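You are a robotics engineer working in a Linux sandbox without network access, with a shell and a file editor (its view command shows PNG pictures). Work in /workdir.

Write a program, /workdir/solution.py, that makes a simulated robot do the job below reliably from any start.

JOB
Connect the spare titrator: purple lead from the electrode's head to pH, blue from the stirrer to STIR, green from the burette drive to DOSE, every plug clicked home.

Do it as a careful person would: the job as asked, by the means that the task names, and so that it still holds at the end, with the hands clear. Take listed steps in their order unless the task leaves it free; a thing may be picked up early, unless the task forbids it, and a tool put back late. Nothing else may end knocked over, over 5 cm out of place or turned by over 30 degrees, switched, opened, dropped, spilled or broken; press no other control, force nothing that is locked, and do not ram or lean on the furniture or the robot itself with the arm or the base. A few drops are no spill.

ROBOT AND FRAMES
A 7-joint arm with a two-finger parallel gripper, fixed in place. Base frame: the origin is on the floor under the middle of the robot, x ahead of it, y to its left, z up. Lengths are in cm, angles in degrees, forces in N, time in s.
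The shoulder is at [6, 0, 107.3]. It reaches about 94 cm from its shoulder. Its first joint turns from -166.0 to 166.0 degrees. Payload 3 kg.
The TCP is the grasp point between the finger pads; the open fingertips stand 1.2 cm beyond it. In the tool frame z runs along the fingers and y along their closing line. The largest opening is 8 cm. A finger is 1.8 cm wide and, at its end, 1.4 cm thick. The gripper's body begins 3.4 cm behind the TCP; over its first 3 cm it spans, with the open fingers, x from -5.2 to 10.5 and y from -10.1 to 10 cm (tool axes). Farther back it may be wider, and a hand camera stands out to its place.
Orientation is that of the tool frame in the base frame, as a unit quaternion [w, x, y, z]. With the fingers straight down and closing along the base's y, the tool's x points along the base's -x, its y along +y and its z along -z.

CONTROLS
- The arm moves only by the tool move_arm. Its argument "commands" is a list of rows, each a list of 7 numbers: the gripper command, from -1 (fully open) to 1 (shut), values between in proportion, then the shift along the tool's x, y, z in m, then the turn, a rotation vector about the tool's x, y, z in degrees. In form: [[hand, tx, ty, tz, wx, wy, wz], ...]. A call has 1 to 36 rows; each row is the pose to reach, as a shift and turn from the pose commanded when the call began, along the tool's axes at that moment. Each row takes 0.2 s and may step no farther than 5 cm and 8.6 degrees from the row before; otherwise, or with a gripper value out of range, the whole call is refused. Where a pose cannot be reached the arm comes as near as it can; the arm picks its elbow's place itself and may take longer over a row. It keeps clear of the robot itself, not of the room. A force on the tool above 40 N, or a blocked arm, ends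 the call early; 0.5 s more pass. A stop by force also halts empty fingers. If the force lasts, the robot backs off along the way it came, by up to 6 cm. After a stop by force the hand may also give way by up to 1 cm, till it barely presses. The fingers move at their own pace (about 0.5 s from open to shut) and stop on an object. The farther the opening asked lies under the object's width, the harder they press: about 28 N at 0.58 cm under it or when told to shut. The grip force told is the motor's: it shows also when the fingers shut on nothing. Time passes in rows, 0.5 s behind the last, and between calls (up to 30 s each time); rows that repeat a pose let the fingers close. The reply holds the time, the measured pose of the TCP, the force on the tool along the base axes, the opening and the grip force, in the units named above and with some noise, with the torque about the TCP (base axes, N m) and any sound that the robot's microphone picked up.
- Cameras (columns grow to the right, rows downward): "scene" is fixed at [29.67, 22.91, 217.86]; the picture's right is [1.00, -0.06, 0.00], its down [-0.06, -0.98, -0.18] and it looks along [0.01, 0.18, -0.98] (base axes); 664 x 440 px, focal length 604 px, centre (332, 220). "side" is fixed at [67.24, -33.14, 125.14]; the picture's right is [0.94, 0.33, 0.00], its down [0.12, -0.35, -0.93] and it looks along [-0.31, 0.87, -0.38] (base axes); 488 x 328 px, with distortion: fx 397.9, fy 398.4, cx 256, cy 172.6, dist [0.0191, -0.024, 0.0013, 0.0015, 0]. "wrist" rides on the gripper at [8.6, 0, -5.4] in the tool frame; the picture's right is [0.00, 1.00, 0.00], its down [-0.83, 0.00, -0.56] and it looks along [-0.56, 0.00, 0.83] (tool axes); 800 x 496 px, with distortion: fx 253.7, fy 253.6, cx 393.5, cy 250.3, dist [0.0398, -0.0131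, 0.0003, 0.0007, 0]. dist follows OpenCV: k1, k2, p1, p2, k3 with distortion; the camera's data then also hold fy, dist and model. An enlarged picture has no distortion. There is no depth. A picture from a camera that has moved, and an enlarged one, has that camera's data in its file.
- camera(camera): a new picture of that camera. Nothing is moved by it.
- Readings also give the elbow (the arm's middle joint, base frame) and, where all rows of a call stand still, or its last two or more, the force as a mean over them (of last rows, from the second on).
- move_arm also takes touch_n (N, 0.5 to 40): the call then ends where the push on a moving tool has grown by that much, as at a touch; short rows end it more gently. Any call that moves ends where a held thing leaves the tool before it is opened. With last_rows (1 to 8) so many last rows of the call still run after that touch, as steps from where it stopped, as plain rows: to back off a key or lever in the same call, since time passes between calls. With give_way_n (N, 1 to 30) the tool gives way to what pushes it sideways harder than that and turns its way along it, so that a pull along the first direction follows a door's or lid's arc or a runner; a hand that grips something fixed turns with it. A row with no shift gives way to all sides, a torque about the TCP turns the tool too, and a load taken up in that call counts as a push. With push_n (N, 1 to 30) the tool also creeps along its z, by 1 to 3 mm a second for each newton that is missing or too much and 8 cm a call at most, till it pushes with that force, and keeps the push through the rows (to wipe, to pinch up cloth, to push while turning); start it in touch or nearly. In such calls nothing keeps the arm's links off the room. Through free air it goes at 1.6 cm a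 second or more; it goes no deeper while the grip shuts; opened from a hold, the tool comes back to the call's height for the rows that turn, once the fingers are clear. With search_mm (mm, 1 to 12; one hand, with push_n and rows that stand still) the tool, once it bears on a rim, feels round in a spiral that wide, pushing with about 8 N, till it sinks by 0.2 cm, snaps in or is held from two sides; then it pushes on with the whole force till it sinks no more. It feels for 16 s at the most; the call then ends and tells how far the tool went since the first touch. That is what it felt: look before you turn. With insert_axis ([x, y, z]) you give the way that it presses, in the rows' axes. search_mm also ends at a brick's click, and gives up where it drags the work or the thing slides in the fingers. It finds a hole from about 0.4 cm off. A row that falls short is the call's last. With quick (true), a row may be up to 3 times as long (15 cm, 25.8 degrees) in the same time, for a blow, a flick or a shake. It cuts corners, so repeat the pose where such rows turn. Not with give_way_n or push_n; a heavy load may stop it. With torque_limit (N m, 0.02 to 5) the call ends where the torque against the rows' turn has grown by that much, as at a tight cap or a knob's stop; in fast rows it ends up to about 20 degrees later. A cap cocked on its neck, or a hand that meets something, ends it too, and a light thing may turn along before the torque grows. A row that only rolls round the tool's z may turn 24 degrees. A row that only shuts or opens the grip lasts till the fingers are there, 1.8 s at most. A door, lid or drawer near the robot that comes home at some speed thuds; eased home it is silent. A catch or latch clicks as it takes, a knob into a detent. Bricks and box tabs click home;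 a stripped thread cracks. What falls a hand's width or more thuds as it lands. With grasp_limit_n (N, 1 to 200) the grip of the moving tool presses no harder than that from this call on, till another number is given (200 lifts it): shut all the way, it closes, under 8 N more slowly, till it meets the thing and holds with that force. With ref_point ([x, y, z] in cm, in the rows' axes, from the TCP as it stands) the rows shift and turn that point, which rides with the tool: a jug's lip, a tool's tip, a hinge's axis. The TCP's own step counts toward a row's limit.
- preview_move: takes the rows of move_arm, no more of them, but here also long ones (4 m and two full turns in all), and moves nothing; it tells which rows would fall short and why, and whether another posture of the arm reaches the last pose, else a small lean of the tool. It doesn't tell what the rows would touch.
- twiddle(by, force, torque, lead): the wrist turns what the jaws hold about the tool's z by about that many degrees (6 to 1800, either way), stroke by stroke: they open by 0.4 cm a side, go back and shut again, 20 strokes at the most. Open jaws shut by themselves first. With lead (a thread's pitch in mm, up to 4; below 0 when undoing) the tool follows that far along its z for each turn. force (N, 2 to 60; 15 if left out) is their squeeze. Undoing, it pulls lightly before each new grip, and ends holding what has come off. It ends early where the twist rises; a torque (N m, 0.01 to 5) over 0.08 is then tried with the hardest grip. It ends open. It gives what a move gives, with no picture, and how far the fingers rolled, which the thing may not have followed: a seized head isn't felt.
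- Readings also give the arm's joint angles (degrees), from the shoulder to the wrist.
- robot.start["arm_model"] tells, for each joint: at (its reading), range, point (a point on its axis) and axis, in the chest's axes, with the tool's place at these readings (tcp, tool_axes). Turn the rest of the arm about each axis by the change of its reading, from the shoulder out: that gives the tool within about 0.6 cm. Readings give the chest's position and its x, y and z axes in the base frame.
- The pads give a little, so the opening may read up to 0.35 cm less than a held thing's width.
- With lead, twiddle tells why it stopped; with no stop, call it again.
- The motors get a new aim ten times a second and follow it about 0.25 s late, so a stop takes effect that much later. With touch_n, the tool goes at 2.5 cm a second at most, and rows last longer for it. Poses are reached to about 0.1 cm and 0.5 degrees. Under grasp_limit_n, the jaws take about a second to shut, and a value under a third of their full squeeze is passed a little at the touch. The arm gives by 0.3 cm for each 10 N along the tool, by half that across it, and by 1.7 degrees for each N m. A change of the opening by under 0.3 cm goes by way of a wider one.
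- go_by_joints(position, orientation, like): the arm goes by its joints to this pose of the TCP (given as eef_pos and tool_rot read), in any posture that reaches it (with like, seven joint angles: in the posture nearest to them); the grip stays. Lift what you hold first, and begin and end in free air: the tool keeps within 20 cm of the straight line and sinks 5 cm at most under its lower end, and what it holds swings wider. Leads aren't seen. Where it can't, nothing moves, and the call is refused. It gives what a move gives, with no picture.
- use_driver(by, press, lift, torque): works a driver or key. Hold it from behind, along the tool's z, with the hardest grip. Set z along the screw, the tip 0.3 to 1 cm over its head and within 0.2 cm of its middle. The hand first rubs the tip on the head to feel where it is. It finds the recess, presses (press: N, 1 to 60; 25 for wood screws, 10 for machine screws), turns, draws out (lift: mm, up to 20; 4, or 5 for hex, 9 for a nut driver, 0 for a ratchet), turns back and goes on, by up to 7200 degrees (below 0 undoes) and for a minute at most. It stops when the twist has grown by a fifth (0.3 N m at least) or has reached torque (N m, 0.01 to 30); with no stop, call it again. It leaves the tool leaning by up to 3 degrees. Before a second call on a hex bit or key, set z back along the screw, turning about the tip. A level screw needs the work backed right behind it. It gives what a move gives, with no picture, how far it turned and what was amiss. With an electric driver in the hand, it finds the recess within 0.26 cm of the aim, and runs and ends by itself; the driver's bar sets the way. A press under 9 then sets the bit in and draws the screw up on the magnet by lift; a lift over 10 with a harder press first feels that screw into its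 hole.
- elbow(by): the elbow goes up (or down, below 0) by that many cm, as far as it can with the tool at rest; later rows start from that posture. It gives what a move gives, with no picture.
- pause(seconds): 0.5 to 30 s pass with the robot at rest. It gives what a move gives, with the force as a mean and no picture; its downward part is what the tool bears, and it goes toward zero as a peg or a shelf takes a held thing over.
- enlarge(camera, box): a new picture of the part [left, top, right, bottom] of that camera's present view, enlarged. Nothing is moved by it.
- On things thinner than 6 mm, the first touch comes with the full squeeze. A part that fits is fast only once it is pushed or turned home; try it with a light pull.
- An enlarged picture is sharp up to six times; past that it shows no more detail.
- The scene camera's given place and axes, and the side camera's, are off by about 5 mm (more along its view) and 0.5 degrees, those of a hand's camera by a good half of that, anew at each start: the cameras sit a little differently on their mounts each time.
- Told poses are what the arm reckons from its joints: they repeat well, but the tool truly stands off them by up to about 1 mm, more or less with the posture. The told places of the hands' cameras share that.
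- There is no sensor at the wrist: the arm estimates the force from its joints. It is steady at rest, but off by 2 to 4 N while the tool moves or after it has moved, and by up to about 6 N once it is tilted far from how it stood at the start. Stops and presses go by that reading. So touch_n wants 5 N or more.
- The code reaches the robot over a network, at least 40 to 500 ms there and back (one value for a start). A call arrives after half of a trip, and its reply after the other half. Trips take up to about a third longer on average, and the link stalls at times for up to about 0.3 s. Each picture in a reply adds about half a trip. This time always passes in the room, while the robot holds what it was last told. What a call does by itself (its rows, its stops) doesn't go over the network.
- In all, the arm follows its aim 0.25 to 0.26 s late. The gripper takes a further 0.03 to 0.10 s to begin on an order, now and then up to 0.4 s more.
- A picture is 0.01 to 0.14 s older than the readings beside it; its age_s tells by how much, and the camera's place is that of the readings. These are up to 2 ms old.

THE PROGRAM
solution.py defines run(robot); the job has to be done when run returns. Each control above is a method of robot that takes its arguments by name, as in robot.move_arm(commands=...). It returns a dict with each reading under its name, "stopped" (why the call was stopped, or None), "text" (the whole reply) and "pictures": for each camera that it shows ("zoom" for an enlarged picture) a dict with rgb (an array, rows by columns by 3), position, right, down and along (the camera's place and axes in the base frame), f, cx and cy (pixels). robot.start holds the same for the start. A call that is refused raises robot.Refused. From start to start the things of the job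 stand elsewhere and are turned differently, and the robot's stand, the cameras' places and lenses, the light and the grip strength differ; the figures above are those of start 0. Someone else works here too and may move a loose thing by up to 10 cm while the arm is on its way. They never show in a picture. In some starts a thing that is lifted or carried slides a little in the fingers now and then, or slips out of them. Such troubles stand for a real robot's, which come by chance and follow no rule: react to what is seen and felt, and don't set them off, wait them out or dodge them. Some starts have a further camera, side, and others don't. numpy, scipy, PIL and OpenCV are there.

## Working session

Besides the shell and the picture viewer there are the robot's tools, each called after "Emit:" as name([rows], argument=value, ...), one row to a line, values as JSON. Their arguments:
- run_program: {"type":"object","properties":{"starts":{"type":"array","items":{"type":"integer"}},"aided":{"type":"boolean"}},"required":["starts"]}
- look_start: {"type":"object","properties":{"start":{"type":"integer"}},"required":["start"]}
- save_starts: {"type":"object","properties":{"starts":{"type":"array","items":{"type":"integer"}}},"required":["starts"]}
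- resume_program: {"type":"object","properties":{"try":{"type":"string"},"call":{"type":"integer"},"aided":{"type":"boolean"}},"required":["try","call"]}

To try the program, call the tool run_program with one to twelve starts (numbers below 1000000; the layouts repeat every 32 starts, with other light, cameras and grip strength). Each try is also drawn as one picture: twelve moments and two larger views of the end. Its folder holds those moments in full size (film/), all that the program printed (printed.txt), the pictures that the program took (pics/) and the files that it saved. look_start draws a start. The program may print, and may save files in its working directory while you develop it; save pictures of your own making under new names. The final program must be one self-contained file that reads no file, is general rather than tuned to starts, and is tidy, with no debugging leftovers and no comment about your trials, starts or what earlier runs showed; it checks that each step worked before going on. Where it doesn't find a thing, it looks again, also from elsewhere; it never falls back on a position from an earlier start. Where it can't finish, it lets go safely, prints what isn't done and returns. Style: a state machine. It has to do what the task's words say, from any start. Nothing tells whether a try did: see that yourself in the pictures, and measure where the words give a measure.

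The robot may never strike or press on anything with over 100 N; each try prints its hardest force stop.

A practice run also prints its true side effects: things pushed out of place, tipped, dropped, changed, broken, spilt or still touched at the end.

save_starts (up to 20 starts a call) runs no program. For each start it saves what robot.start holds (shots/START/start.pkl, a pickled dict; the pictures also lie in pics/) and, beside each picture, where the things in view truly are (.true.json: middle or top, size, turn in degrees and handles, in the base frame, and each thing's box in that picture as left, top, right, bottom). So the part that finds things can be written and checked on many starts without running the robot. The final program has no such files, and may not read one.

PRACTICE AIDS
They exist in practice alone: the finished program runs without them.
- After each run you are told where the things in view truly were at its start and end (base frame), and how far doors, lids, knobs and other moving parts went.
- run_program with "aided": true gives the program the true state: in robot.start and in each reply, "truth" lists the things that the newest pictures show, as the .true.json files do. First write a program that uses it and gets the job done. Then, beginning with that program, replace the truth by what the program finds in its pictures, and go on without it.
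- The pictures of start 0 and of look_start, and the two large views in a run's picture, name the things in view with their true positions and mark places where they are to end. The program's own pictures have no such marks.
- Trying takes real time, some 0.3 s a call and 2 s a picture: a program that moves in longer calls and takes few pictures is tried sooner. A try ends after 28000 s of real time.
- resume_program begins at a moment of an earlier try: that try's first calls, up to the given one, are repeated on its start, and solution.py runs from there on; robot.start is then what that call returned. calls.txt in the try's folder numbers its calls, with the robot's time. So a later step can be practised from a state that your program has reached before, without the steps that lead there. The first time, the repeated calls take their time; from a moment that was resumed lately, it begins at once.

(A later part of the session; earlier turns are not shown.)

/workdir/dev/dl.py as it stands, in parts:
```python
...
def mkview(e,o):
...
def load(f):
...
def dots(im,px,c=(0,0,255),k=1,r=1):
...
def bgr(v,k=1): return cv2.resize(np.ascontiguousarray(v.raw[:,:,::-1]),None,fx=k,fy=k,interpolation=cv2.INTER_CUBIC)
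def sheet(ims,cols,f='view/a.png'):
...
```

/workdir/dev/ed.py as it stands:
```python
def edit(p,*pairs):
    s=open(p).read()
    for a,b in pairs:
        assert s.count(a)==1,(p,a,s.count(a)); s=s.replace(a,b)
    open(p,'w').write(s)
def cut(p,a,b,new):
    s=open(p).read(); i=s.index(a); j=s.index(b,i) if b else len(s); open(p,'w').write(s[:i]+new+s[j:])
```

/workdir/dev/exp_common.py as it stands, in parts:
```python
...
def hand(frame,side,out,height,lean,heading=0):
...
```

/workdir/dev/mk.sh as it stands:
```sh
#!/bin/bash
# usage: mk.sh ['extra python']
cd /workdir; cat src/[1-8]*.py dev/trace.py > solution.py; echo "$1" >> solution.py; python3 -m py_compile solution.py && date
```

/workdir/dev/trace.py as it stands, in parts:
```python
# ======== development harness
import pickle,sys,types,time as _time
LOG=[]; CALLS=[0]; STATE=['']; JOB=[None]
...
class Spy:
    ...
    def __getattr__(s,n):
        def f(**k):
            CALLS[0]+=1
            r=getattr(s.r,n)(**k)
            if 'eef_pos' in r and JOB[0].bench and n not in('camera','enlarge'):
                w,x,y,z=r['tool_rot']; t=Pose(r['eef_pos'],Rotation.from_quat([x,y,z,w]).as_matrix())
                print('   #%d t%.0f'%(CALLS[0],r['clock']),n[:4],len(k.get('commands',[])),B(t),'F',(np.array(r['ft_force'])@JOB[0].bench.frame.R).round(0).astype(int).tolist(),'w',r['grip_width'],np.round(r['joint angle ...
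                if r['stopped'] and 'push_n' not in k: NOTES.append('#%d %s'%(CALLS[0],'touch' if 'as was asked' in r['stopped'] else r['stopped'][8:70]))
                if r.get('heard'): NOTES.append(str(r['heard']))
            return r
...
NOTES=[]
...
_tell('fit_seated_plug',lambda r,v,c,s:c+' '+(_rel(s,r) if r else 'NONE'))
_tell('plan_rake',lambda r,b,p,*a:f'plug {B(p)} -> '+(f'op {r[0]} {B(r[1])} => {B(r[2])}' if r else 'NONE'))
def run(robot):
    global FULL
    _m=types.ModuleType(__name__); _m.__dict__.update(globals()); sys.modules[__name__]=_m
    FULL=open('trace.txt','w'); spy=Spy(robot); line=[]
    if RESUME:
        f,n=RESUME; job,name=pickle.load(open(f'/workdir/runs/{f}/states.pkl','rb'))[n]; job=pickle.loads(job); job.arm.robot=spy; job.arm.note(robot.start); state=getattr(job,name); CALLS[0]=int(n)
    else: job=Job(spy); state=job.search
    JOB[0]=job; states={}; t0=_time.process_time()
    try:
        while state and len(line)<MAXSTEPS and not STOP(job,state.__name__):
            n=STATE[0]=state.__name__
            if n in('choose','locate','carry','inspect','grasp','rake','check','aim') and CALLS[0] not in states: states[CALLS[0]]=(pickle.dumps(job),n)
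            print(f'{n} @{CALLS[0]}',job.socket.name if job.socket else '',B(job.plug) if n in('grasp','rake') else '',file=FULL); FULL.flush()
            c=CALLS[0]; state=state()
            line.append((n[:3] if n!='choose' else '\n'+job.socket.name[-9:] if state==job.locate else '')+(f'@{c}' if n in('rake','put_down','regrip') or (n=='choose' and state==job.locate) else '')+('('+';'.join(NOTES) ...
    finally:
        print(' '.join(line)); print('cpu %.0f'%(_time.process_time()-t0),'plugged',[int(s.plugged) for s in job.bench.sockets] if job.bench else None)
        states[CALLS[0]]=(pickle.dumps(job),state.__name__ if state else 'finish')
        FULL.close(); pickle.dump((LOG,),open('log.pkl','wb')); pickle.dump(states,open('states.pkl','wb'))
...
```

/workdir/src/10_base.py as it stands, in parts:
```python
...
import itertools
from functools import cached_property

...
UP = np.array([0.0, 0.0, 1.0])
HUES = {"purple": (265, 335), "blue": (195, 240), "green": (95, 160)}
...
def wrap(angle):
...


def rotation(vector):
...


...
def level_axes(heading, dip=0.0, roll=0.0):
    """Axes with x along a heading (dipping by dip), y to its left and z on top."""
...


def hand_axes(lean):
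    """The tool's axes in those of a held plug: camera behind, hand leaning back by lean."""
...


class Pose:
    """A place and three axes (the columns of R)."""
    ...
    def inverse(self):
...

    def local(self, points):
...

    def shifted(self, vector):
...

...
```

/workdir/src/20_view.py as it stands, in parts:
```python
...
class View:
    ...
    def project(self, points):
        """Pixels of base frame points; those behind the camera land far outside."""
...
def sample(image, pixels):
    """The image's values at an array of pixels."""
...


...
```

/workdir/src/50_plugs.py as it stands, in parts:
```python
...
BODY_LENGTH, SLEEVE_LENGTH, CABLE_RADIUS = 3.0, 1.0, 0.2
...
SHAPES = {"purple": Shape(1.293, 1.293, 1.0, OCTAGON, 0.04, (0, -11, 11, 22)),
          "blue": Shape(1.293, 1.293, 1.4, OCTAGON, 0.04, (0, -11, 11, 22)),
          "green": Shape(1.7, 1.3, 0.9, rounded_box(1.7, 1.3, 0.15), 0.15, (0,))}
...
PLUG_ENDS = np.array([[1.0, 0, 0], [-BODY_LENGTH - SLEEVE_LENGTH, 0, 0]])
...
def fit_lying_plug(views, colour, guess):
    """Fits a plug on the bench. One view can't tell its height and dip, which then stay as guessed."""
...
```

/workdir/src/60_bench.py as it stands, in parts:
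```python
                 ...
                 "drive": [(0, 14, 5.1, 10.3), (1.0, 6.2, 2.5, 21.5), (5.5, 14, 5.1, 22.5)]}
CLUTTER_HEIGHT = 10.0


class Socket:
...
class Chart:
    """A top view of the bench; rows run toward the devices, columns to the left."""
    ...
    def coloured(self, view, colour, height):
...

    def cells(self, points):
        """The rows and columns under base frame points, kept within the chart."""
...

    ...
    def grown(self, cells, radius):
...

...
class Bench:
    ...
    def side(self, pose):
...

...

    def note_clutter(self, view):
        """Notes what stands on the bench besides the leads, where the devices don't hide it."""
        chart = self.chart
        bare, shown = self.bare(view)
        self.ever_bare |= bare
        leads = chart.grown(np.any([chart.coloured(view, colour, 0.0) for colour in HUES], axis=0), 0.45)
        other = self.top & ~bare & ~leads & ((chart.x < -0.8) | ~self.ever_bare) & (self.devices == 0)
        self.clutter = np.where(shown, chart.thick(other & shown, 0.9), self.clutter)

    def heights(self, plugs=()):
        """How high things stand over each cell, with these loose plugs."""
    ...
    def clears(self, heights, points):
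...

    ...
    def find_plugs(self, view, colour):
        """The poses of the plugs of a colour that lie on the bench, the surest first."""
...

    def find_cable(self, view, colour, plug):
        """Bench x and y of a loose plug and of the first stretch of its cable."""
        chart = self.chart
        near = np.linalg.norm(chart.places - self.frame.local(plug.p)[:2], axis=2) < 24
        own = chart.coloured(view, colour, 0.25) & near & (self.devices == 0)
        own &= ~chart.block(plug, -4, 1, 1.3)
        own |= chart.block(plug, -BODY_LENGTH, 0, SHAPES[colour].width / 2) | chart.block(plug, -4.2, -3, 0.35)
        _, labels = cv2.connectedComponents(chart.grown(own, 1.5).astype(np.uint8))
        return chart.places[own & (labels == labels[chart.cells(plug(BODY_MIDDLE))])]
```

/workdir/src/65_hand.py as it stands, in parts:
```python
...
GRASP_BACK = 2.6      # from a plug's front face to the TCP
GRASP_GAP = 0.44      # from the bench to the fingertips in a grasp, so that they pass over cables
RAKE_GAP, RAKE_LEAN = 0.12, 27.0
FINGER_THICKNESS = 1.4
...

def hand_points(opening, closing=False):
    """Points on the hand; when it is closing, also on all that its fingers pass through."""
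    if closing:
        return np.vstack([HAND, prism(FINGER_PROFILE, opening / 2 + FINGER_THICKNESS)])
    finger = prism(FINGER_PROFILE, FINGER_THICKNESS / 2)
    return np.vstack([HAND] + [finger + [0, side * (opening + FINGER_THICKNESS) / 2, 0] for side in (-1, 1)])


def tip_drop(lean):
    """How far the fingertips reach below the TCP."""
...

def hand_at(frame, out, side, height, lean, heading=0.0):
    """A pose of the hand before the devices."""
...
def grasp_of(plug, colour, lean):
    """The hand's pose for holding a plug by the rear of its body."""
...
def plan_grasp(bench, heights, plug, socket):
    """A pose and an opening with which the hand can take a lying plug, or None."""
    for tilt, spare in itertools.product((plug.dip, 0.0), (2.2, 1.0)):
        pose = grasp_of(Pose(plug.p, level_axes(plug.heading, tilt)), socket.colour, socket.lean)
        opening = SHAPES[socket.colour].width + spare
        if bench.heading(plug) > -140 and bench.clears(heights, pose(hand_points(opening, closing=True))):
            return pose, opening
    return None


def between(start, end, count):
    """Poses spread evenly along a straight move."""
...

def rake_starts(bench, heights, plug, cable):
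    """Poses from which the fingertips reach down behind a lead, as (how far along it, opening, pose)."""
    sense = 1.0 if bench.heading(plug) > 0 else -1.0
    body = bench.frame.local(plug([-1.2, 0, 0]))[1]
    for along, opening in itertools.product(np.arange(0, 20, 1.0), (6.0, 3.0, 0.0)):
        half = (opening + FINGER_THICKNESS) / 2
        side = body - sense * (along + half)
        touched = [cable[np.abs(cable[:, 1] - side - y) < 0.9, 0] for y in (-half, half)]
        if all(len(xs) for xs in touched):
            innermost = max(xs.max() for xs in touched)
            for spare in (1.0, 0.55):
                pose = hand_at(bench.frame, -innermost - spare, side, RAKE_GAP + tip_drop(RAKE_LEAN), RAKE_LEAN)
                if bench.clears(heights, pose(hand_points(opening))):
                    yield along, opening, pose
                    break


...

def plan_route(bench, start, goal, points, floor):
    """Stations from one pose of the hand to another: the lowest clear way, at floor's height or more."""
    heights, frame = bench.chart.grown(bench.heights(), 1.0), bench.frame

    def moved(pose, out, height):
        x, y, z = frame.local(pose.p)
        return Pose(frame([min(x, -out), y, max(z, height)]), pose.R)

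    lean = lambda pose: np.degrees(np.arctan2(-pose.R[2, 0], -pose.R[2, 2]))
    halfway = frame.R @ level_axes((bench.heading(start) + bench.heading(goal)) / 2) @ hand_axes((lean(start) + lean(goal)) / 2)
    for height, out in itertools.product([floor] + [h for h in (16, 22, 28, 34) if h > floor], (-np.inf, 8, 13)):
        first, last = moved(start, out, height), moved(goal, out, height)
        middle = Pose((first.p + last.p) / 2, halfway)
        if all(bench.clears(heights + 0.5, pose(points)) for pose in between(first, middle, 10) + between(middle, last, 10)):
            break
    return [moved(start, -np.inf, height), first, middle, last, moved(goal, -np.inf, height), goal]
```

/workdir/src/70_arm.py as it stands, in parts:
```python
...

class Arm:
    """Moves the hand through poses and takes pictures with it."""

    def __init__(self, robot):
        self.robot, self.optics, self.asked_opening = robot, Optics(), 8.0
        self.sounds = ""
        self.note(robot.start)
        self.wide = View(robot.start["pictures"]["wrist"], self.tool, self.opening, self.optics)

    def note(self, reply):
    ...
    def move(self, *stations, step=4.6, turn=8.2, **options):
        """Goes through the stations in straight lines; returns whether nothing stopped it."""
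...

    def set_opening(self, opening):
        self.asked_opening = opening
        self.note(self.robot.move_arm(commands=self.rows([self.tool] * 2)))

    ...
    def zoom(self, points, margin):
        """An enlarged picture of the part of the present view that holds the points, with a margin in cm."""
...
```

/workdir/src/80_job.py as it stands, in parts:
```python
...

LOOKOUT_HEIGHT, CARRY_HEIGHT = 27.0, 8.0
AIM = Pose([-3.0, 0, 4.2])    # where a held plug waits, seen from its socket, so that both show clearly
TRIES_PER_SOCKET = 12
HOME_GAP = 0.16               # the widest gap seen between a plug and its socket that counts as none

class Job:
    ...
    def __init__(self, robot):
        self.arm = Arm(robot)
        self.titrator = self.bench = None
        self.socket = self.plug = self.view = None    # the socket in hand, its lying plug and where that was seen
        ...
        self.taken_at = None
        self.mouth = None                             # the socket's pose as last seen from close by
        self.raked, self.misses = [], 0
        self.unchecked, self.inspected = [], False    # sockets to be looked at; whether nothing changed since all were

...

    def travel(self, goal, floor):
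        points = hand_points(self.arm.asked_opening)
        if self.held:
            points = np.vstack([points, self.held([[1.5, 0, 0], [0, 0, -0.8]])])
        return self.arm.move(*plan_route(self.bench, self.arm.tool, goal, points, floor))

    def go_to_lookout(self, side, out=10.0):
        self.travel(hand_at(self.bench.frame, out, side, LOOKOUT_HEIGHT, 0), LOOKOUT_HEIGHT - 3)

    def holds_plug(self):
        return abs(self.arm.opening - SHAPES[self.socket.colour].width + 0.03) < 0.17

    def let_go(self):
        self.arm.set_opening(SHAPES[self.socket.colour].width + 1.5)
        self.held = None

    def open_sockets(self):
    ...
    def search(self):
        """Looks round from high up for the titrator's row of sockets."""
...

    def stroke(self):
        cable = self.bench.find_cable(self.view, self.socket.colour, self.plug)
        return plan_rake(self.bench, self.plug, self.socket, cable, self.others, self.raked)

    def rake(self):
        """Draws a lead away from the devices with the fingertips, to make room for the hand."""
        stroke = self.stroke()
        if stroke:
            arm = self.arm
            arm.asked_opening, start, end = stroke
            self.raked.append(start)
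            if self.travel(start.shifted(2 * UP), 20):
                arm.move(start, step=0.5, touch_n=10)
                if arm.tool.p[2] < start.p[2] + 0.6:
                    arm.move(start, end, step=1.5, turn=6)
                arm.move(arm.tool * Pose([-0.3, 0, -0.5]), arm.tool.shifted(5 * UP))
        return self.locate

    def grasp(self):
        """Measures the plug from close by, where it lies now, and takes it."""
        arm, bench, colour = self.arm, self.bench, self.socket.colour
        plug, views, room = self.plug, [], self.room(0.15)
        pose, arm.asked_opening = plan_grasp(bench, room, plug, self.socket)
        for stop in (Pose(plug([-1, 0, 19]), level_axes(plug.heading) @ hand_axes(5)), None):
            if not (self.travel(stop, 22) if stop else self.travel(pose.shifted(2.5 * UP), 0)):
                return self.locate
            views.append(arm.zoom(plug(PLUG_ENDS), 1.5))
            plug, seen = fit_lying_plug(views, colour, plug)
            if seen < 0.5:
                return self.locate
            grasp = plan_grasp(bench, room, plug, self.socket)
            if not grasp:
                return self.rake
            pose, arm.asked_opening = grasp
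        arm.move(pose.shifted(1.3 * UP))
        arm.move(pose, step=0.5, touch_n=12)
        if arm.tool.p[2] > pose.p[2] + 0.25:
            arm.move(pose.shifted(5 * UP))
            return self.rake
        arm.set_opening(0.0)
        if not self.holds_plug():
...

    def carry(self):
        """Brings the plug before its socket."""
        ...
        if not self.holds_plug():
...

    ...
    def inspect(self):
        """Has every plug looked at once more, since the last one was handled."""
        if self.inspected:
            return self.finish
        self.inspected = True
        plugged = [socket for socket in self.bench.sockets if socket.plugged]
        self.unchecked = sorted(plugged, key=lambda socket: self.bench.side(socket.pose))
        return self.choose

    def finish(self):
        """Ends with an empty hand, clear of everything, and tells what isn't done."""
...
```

```bash
cd /workdir && cat > dev/rakes.py <<'E'
import re,sys,glob
for a in sys.argv[1:]:
  for f in sorted(glob.glob(f'/workdir/runs/{a}*/trace.txt')):
    L=open(f).read().split('\n')
    for i,l in enumerate(L):
        if l.startswith('rake'):
            plan=L[i+1].split('plug')[-1]; name=l.split(' u')[0][5:]
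            nxt=[x for x in L[i+2:i+14] if x.startswith('grasp') or 'plan_rake' in x]
            st=[x.split('stopped')[1][:45] for x in L[i+2:i+7] if 'stopped' in x]
            print(f.split('/')[3],name,re.sub(r'z\d\.\d\d ','',plan),'|',' / '.join(re.sub(r'z\d\.\d\d ','',re.search(r' u-?\d.*?h-?\d+',x).group(0)) for x in nxt[:2]),st or '')
E
python3 dev/rakes.py 018 019
```

```text
018_start8 @35 the electrode's head  u36.96 v6.11 h77 -> op 6.0 u29.09 v5.60 h0 => u29.09 v11.98 h0 |  u37.63 v11.87 h86 
018_start8 @95 STIR  u-13.34 v4.26 h-95 -> op 3.0 u-9.94 v2.90 h0 => u-9.94 v10.26 h0 |  u33.91 v0.47 h83 /  u-12.75 v11.73 h-102 
018_start8 @101 STIR  u-12.75 v11.73 h-102 -> op 6.0 u-7.88 v8.00 h0 => u-8.01 v13.04 h15 |  u-13.08 v12.43 h-89 [' in row 5: the force on the tool passed its l']
018_start8 @155 the stirrer  u32.18 v-0.09 h50 -> op 6.0 u23.56 v2.90 h0 => u23.56 v12.28 h0 |  u33.04 v8.45 h48 
019_start0 @17 pH  u-20.44 v3.81 h-80 -> op 0.0 u-18.56 v2.60 h0 => u-18.56 v12.61 h0 |  u-19.55 v14.70 h-117 
019_start0 @43 the electrode's head  u38.33 v15.39 h127 -> op 3.0 u25.17 v7.10 h0 => u25.17 v15.45 h0 |  u40.99 v14.55 h75 [' in row 5: the force on the tool changed by a']
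019_start0 @140 DOSE  u15.32 v19.59 h94 -> NONE |  u15.26 v20.39 h100 
019_start0 @151 DOSE  u15.26 v20.39 h100 -> NONE |  u15.38 v20.27 h100 
019_start11 @17 pH  u-29.63 v6.43 h-94 -> op 6.0 u-24.73 v4.55 h0 => u-24.85 v10.42 h15 |  u-29.71 v11.11 h-85 
019_start11 @62 STIR  u-11.97 v12.13 h-103 -> op 6.0 u-7.10 v8.30 h0 => u-7.22 v13.41 h15 |  u-12.71 v14.30 h-88 
019_start11 @88 the stirrer  u31.62 v-0.62 h70 -> op 6.0 u16.80 v2.75 h0 => u16.80 v15.39 h0 |  u29.02 v6.92 h28 [' in row 5: the force on the tool changed by a']
019_start8 @37 the electrode's head  u37.11 v6.00 h77 -> op 6.0 u28.24 v6.05 h0 => u28.24 v12.38 h0 |  u37.41 v11.90 h80 
019_start8 @64 STIR  u-13.35 v4.23 h-95 -> op 3.0 u-9.95 v2.90 h0 => u-9.95 v10.23 h0 |  u33.72 v0.47 h83 /  u-12.97 v11.70 h-101 
019_start8 @70 STIR  u-12.97 v11.70 h-101 -> op 6.0 u-8.09 v8.15 h0 => u-8.22 v13.04 h15 |  u-13.51 v14.05 h-86 [' in row 5: the force on the tool passed its l']
019_start8 @96 the stirrer  u31.32 v-0.10 h46 -> op 6.0 u22.76 v2.90 h0 => u22.76 v12.34 h0 |  u33.77 v6.07 h39 
019_start9 @37 the electrode's head  u31.45 v5.78 h97 -> op 0.0 u23.56 v3.35 h0 => u23.56 v13.24 h0 |  u34.47 v13.62 h82 [' in row 5: the force on the tool passed its l']
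019_start9 @84 STIR  u-15.04 v6.25 h-69 -> op 6.0 u-10.22 v4.70 h0 => u-10.35 v10.73 h15 |  u-15.90 v10.65 h-77 
019_start9 @110 the burette drive  u-16.39 v1.13 h-77 -> op 0.0 u-11.52 v0.50 h0 => u-11.52 v11.99 h0 |  u-17.01 v12.86 h-94 
```

```bash
cd /workdir && python3 - <<'E'
exec(open('dev/ed.py').read())
cut('src/60_bench.py','    def find_cable(',None,'''    def trace_lead(self, view, colour, plug):
        """Bench x and y along a loose plug and the stretch of its cable that follows, from its front on."""
        own = cv2.GaussianBlur(self.chart.coloured(view, colour, CABLE_RADIUS).astype(np.float32), (0, 0), 1.3)
        path = [self.frame.local(plug([-back, 0, 0]))[:2] for back in np.arange(0, 4.6, TRACE_STEP)]
        heading, lost = np.radians(plug.heading - self.frame.heading + 180), 0
        bends = np.radians(np.arange(-24, 25, 3))[:, None]
        while len(path) * TRACE_STEP < TRACE_LENGTH and lost < 5:
            angles = heading + bends * [1, 1.3, 1.5, 1.6]
            ahead = path[-1] + TRACE_STEP * np.cumsum(np.dstack([np.cos(angles), np.sin(angles)]), axis=1)
            support = sample(own, ((ahead - Chart.CORNER) / Chart.CELL)[..., ::-1])
            best = np.argmax(support.mean(axis=1) - 0.15 * np.abs(bends[:, 0]))
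            heading, lost = angles[best, 0], 0 if support[best, 0] > 0.15 else lost + 1
            path.append(ahead[best, 0])
        return np.array(path[:len(path) - lost])


''')
edit('src/60_bench.py',("CLUTTER_HEIGHT = 10.0\n","CLUTTER_HEIGHT = 10.0\nTRACE_STEP, TRACE_LENGTH = 0.5, 26.0\n"),
("""        leads = chart.grown(np.any([chart.coloured(view, colour, 0.0) for colour in HUES], axis=0), 0.45)
""","""        leads = chart.grown(self.leads(view, 0.0), 0.45)
"""),
("    def note_clutter(self, view):",'''    def leads(self, view, height):
        """The cells under anything that has a lead's colour, if it lies at this height."""
        return np.any([self.chart.coloured(view, colour, height) for colour in HUES], axis=0)

    def note_clutter(self, view):'''))
cut('src/65_hand.py','def rake_starts(','def plan_route(','''def rake_starts(bench, heights, lead):
    """Poses in which a fingertip stands right behind a lead, as (cost, opening, pose, index of the lead's point)."""
    radii = np.interp(TRACE_STEP * np.arange(len(lead)), [BODY_LENGTH, BODY_LENGTH + SLEEVE_LENGTH], [1.1, CABLE_RADIUS])
    for index in range(2, len(lead) - 2, 2):
        run = lead[index + 2] - lead[index - 2]
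        if abs(run[1]) < 0.6 * np.linalg.norm(run):
            continue
        nearby = np.abs(np.arange(len(lead)) - index) < 9
        for opening, finger in ((0.0, 0), (3.0, -1), (3.0, 1), (7.6, -1), (7.6, 1)):
            touched = nearby & (np.abs(lead[:, 1] - lead[index, 1]) < (0.8 if finger else 1.5))
            innermost = np.max(lead[touched, 0] + radii[touched])
            for (cost, spare, lean), heading in itertools.product(((0, 0.8, 27), (1.5, 0.4, 27), (3, 0.4, 33)), (0, -15, 15)):
                tip = hand_at(bench.frame, -innermost - spare, lead[index, 1], RAKE_GAP + tip_drop(lean), lean, heading)
                pose = tip * Pose([0, -finger * (opening + FINGER_THICKNESS) / 2, 0])
                if bench.clears(heights, pose(hand_points(opening))):
                    yield cost + abs(heading) / 6 + opening / 5, opening, pose, index
                    break


def raked(bench, plug, hook, reach):
    """Where a plug will lie when its lead, at reach from its front, is drawn out to hook (bench x and y)."""
    heading = bench.heading(plug)
    angle = max(90 - 6 * (reach - 4), 25)
    angle = np.copysign(min(angle, abs(heading)) if reach > 4 else angle, heading)
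    chord = level_axes((angle + np.copysign(90, heading)) / 2 if reach > 4 else angle)[:2, 0]
    return bench.frame * Pose([*(hook + reach * chord), bench.frame.local(plug.p)[2]], level_axes(angle))


def plan_rake(bench, view, plug, socket, others, earlier):
    """A stroke of the fingertips that draws a plug to where it can be taken: (opening, start, end), or None.

    It keeps the fingertips off cables and other plugs, and away from the starts of earlier strokes.
    """
    chart, outward = bench.chart, -bench.frame.R[:, 0]
    crowded, fixed = chart.grown(bench.heights(others), 0.15), chart.grown(bench.heights(), 0.15)
    roomy = np.maximum(chart.grown(bench.heights(), 0.9), chart.grown(bench.heights(others), 0.3))
    lead, cables = bench.trace_lead(view, socket.colour, plug), bench.leads(view, CABLE_RADIUS)
    best, least = None, np.inf
    for cost, opening, start, index in rake_starts(bench, crowded, lead):
        tips = start([[0.6, side * (opening / 2 + y), 1.2] for side in (-1, 1) for y in (0.1, 0.7, 1.3)])
        gaps = bench.frame.local(tips)[:, None, :2] - lead
        caught = np.flatnonzero(np.any((np.abs(gaps[..., 1]) < 0.3) & (np.abs(gaps[..., 0] - 1.5) < 1.5), axis=0))
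        index = min([index, *caught])
        reach = TRACE_STEP * index
        cost += (0.6 * abs(reach - 6.5) + 6 * np.any(cables[chart.cells(tips)])
                 + 5 * sum(np.linalg.norm(start.p - pose.p) < 2 for pose in earlier))
        slack, points = bench.frame.local(start.p)[0] - lead[index, 0], hand_points(opening)
        for length in np.arange(1.0, bench.depth - 5.5 + bench.frame.local(start.p)[0], 1.0):
            end = start.shifted(length * outward)
            if cost + 0.2 * length > least or not bench.clears(fixed, end(points)):
                break
            if length > slack + 2:
                goal = raked(bench, plug, lead[index] - [length - slack + 0.7, 0], reach)
                doubt = 0 if plan_grasp(bench, roomy, goal, socket) else 8 + 0.5 * abs(bench.frame.local(end.p)[0] + 14)
                total = cost + 0.2 * length + doubt + 3 * (not bench.clears(crowded, end(points)))
                if total < least:
                    best, least = (opening, start, end), total
    return best


''')
edit('src/65_hand.py',("RAKE_GAP, RAKE_LEAN = 0.12, 27.0","RAKE_GAP = 0.12       # and in a stroke that is to catch a cable"),
("def hand_points(opening, closing=False):","@lru_cache\ndef hand_points(opening, closing=False):"),
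("""    for tilt, spare in itertools.product((plug.dip, 0.0), (2.2, 1.0)):
        pose = grasp_of(Pose(plug.p, level_axes(plug.heading, tilt)), socket.colour, socket.lean)
        opening = SHAPES[socket.colour].width + spare
        if bench.heading(plug) > -140 and bench.clears(heights, pose(hand_points(opening, closing=True))):
            return pose, opening
""","""    points = hand_points(SHAPES[socket.colour].width + GRASP_SPARE, closing=True)
    for dip in (plug.dip, 0.0):
        pose = grasp_of(Pose(plug.p, level_axes(plug.heading, dip)), socket.colour, socket.lean)
        if bench.heading(plug) > -140 and bench.clears(heights, pose(points)):
            return pose
"""),("A pose and an opening with which","A pose in which"),
("GRASP_GAP = 0.44 ","GRASP_SPARE = 0.6     # how much wider than the plug the fingers come down: too little for a cable to get between\nGRASP_GAP = 0.44 "))
edit('src/10_base.py',("import cached_property","import cached_property, lru_cache"))
edit('src/70_arm.py',("    def set_opening(self, opening):",'''    def lower(self, goal):
        """Comes down on a pose from above, gently at the end; stops where the fingers touch something."""
        self.move(goal.shifted(1.2 * UP))
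        self.move(goal, step=0.24, touch_n=8)

    def change_posture(self, goal, swivel):
        """Goes to a pose in free air with the wrist bent the way that leaves it most room."""
        bearing = np.degrees(np.arctan2(goal.p[1], goal.p[0] - SHOULDER_X))
        roll = wrap(bearing - np.degrees(np.arctan2(-goal.R[0, 1], goal.R[1, 1])) + 45) - 45
        x, y, z, w = Rotation.from_matrix(goal.R).as_quat().tolist()
        self.note(self.robot.go_by_joints(position=goal.p.tolist(), orientation=[w, x, y, z],
                                          like=[bearing - swivel, -10, swivel, 140, 0, 50, roll]))

    def set_opening(self, opening):'''),
("class Arm:","SHOULDER_X = 6.0\n\n\nclass Arm:"))
cut('src/80_job.py','    def travel(','    def go_to_lookout','''    def travel(self, goal, floor):
        """Takes the hand to a pose, round whatever stands in the way and in whichever posture reaches it."""
        arm, bench = self.arm, self.bench
        points = hand_points(arm.asked_opening)
        if self.held:
            points = np.vstack([points, self.held([[1.5, 0, 0], [0, 0, -0.8]])])
        for swivel in (0, 40, -40, None):
            if arm.move(*plan_route(bench, arm.tool, goal, points, floor)):
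                return True
            if arm.stopped or swivel is None:
                return False
            for axis, least in ((UP, 9), (-bench.frame.R[:, 0], 15), (UP, 22)):
                arm.move(arm.tool.shifted(max(least - np.dot(arm.tool.p - bench.frame.p, axis), 0) * axis))
            arm.change_posture(hand_at(bench.frame, 16, 0.7 * bench.side(arm.tool), 24 if self.held else 30, 0), swivel)

''')
cut('src/80_job.py','    def stroke(self):','    def carry(self):','''    def stroke(self):
        return plan_rake(self.bench, self.view, self.plug, self.socket, self.others, self.raked)

    def rake(self):
        """Draws a lead away from the devices with the fingertips, to make room for the hand."""
        stroke = self.stroke()
        if stroke:
            arm = self.arm
            arm.asked_opening, start, end = stroke
            self.raked.append(start)
            if self.travel(start.shifted(2 * UP), 20):
                arm.lower(start)
                if arm.tool.p[2] < start.p[2] + 0.6:
                    arm.move(start, end, step=1.5)
                arm.move(arm.tool * Pose([-0.3, 0, -0.5]), arm.tool.shifted(5 * UP))
        return self.locate

    def grasp(self):
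        """Measures the plug from close by, where it lies now, and takes it."""
        arm, colour, room = self.arm, self.socket.colour, self.room(0.15)
        plug, views = self.plug, []
        arm.asked_opening = SHAPES[colour].width + GRASP_SPARE
        stop, floor = Pose(plug([-1, 0, 19]), level_axes(plug.heading) @ hand_axes(5)), 22
        while len(views) < 2:
            if not self.travel(stop, floor):
                return self.locate
            views.append(arm.zoom(plug(PLUG_ENDS), 1.5))
            plug, seen = fit_lying_plug(views, colour, plug)
            if seen < 0.5:
                return self.locate
            pose = plan_grasp(self.bench, room, plug, self.socket)
            if not pose:
                return self.rake
            stop, floor = pose.shifted(2.5 * UP), 0
        arm.lower(pose)
        if arm.tool.p[2] > pose.p[2] + 0.25:
            arm.move(pose.shifted(5 * UP))
            return self.rake
        arm.set_opening(0.0)
        if not self.holds_plug():
            crowded = arm.opening > SHAPES[colour].width
            self.let_go()
            arm.move(pose.shifted(5 * UP))
            return self.rake if crowded else self.locate
        held = arm.tool.inverse() * plug
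        self.held = Pose(held.p * [1, 0, 1], rotation([0, np.degrees(np.arctan2(-held.R[2, 0], held.R[0, 0])), 0]))
        self.taken_at, self.misses = arm.tool, 0
        return self.carry

''')
edit('src/80_job.py',("LOOKOUT_HEIGHT, CARRY_HEIGHT = 27.0, 8.0","LOOKOUT_HEIGHT, CARRY_HEIGHT = 27.0, 15.0"),("AIM = Pose([-3.0, 0, 4.2])","AIM = Pose([-2.3, 0, 4.2])"),
("""        if self.inspected:
            return self.finish
""","""        if self.inspected:
            if self.rounds == ROUNDS or all(socket.plugged for socket in self.bench.sockets):
                return self.finish
            self.rounds += 1
            for socket in self.bench.sockets:
                socket.tries = 0
            return self.choose
"""),
("TRIES_PER_SOCKET = 12\n","TRIES_PER_SOCKET, ROUNDS = 12, 2\n"),("self.raked, self.misses = [], 0","self.raked, self.misses, self.rounds = [], 0, 1"),
("self.mouth = None                             # the socket's pose as last seen from close by","self.mouth = self.home = None                 # the socket as seen from close by; the hand with the plug in it"))
edit('dev/trace.py',("lambda r,b,p,*a:f'plug","lambda r,b,v,p,*a:f'plug"))
E
cat > dev/t_rake.py <<'E'
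exec(open('dev/dl.py').read())
# usage: t_rake.py run:call ...   (state 'rake' or 'locate' at that call)
ims=[]
for arg in sys.argv[1:]:
    r,c,*col=arg.split(':'); c=int(c); d=glob.glob(f'runs/{r}*')[0]; S=pickle.load(open(d+'/states.pkl','rb')); L=pickle.load(open(d+'/log.pkl','rb'))[0]
    job=pickle.loads(S[max(k for k in S if k<=c)][0]); b=job.bench
    v=[mkview(e,job.arm.optics) for e in L if e[0].startswith('locate') and int(e[0].split('#')[1])<=c][-1]
    P={n:b.find_plugs(v,n) for n in HUES}; im=bgr(v,1.3)
    def B(p): q=b.frame.local(p.p); return 'u%.1f v%.1f h%.0f'%(q[1],-q[0],b.heading(p))
    for colour in col or [job.socket.colour]:
      sock=[s for s in b.sockets if s.colour==colour and not s.upright][0]
      for p in P[colour]:
        others=[o for f in P.values() for o in f if o is not p]; t=time.time()
        lead=b.trace_lead(v,colour,p); dots(im,v.project(b.frame(np.c_[lead,np.full(len(lead),.2)])),(0,255,255),1.3)
        if plan_grasp(b,b.chart.grown(b.heights(others),0.3),p,sock): print(arg,B(p),'grasp'); continue
        s=plan_rake(b,v,p,sock,others,[])
        print(arg,B(p),'len',len(lead)/2,s and f'op {s[0]} {B(s[1])} lean {np.degrees(np.arccos(-s[1].R[2,2])):.0f} => {B(s[2])}','%.1fs'%(time.time()-t))
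        if s:
            for side in(-1,1):
                dots(im,v.project(np.array([q([0.6,side*(s[0]/2+.7),1.2]) for q in [s[1]]+between(s[1],s[2],14)])),(0,0,255),1.3,2)
    ims.append(np.ascontiguousarray(im[::-1,::-1][250:620,150:900]))
sheet([cv2.resize(i,None,fx=.66,fy=.66,interpolation=cv2.INTER_AREA) for i in ims],3)
E
python3 dev/t_rake.py 019_start11:17:purple:blue 019_start11:42 019_start11:88 019_start0:17 019_start0:43 019_start8:37 019_start8:64 019_start8:70 019_start8:96 019_start9:37 019_start9:84 019_start9:110
```

```text
019_start11:17:purple:blue u-29.6 v6.4 h-94 len 26.0 op 0.0 u-21.7 v4.6 h0 lean 27 => u-21.7 v10.6 h0 0.2s
019_start11:17:purple:blue u22.5 v2.8 h86 len 26.0 op 0.0 u14.6 v2.1 h0 lean 27 => u14.6 v11.1 h0 0.2s
019_start11:17:purple:blue u34.2 v-1.1 h75 len 16.0 None 0.2s
019_start11:17:purple:blue u-12.1 v12.1 h-106 len 26.0 op 0.0 u-4.4 v8.2 h0 lean 27 => u-4.4 v13.2 h0 0.1s
019_start11:42 u24.5 v4.9 h121 len 10.0 op 3.0 u25.0 v2.1 h0 lean 33 => u25.0 v13.1 h0 0.1s
019_start11:88 u31.6 v-0.6 h70 len 26.0 op 0.0 u18.9 v3.1 h0 lean 27 => u18.9 v10.1 h0 0.2s
019_start0:17 u30.9 v13.1 h92 grasp
019_start0:17 u-20.4 v3.8 h-80 len 26.0 op 0.0 u-12.5 v3.9 h0 lean 27 => u-12.5 v11.9 h0 0.2s
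019_start0:43 u38.3 v15.4 h127 len 26.0 op 3.0 u31.3 v10.5 h0 lean 27 => u31.3 v14.5 h0 0.2s
019_start8:37 u37.1 v6.0 h77 len 26.0 op 0.0 u29.3 v6.6 h0 lean 27 => u29.3 v10.6 h0 0.1s
019_start8:64 u34.7 v0.6 h85 len 26.0 op 7.6 u17.4 v2.8 h15 lean 27 => u17.4 v13.8 h15 0.2s
019_start8:64 u-13.3 v4.2 h-95 len 26.0 op 7.6 u-10.9 v2.5 h0 lean 27 => u-10.9 v10.5 h0 0.2s
019_start8:70 u-13.0 v11.7 h-101 len 26.0 op 0.0 u-5.2 v8.4 h0 lean 27 => u-5.2 v13.4 h0 0.1s
019_start8:70 u33.7 v0.5 h83 len 26.0 op 3.0 u16.5 v2.9 h0 lean 27 => u16.5 v12.9 h0 0.2s
019_start8:96 u31.3 v-0.1 h46 len 26.0 op 0.0 u25.6 v3.5 h0 lean 27 => u25.6 v8.5 h0 0.1s
019_start9:37 u31.5 v5.8 h97 len 26.0 op 0.0 u23.6 v3.5 h0 lean 27 => u23.6 v10.5 h0 0.1s
019_start9:84 u-15.0 v6.2 h-69 len 26.0 op 0.0 u-7.5 v7.5 h0 lean 27 => u-7.5 v11.5 h0 0.1s
019_start9:110 u29.9 v13.2 h91 len 26.0 op 0.0 u23.9 v11.8 h0 lean 27 => u23.9 v15.8 h0 0.1s
019_start9:110 u-16.4 v1.1 h-77 len 26.0 op 7.6 u-14.1 v1.6 h0 lean 27 => u-14.1 v9.6 h0 0.2s
```

View /workdir/view/a.png

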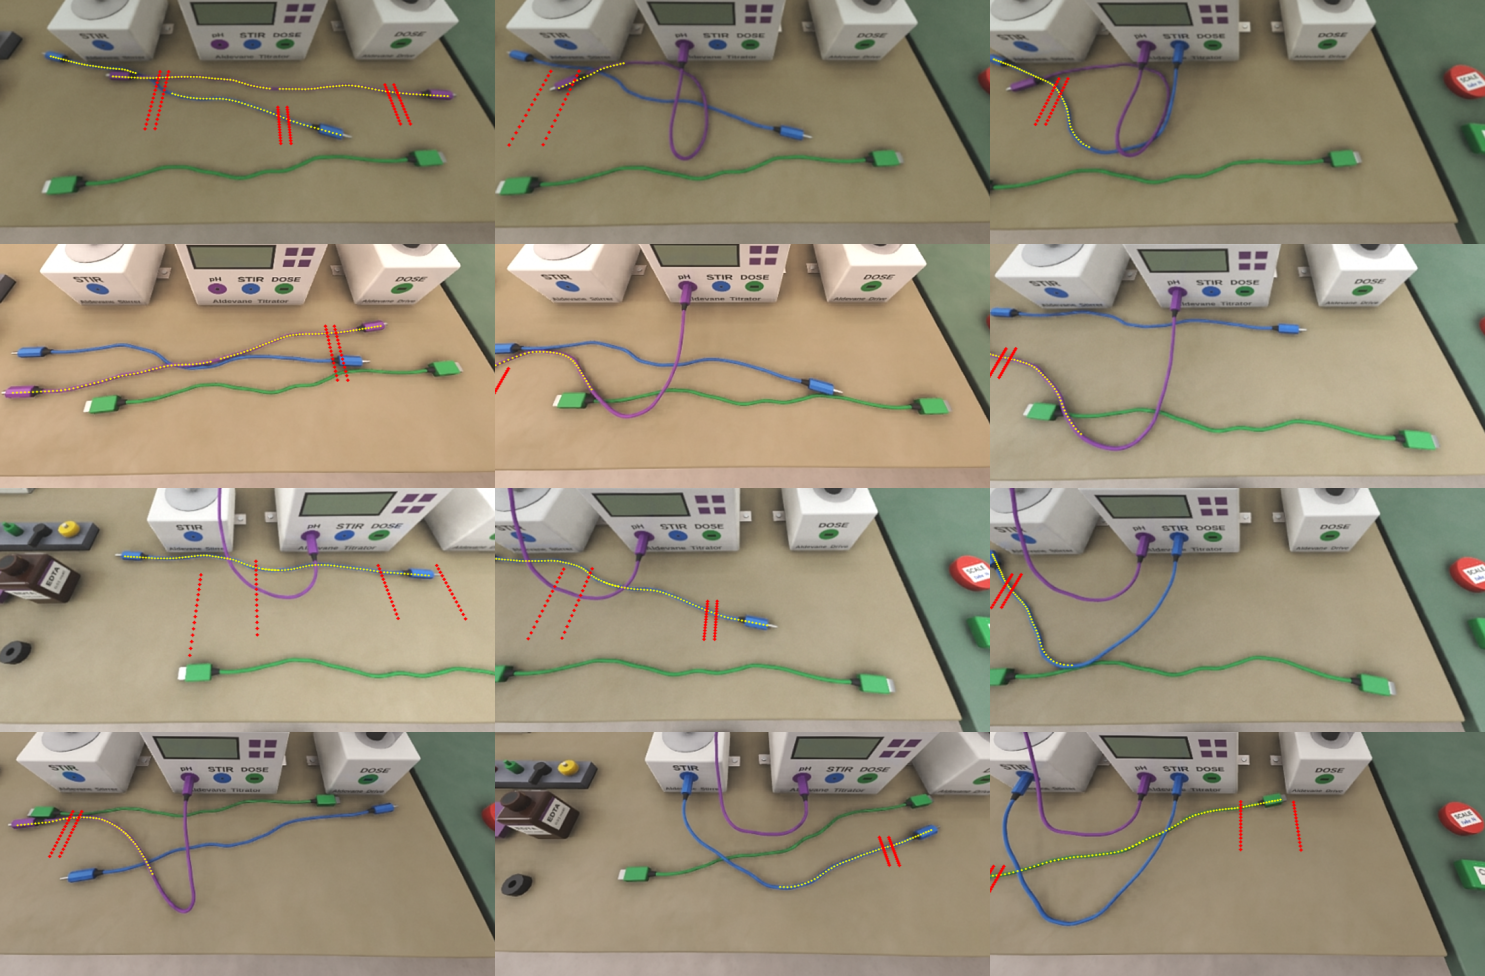

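```bash
cd /workdir && python3 - <<'E'
exec(open('dev/ed.py').read())
edit('dev/trace.py',("print(' '.join(line)); print('cpu","import re; t=re.sub(r' +',' ',' '.join(line).replace('\\n','| ')); t=re.sub(r'ins\\((#\\d+ touch;)?snap\\)','INS',t).replace('loc gra car aim INS rel che','OK').replace('ins che che che che che che ins fin','END').replace('sea sur','').replace('loc rak','rak'); print(t,end=' '); print('cpu"),
("'\\n'+job.socket.name[-9:]","'\\n'+job.socket.name[-4:]"),("r['stopped'][8:70]))","re.sub(r'in row \\d+: |the force on the tool passed its | \\(the read.*','',r['stopped'][8:80])))"),("import pickle,sys,","import re,pickle,sys,"),("import re; t=","t="),
("                if r.get('heard')","                if any('out of reach' in x for x in r): NOTES.append('#%d short'%CALLS[0])\n                if n=='go_by_joints': NOTES.append('JOINTS')\n                if 'push_n' in k: NOTES.append('feel')\n                if r.get('heard')"))
E
dev/mk.sh 'MAXSTEPS=130'
```

```text
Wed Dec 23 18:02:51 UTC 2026
```

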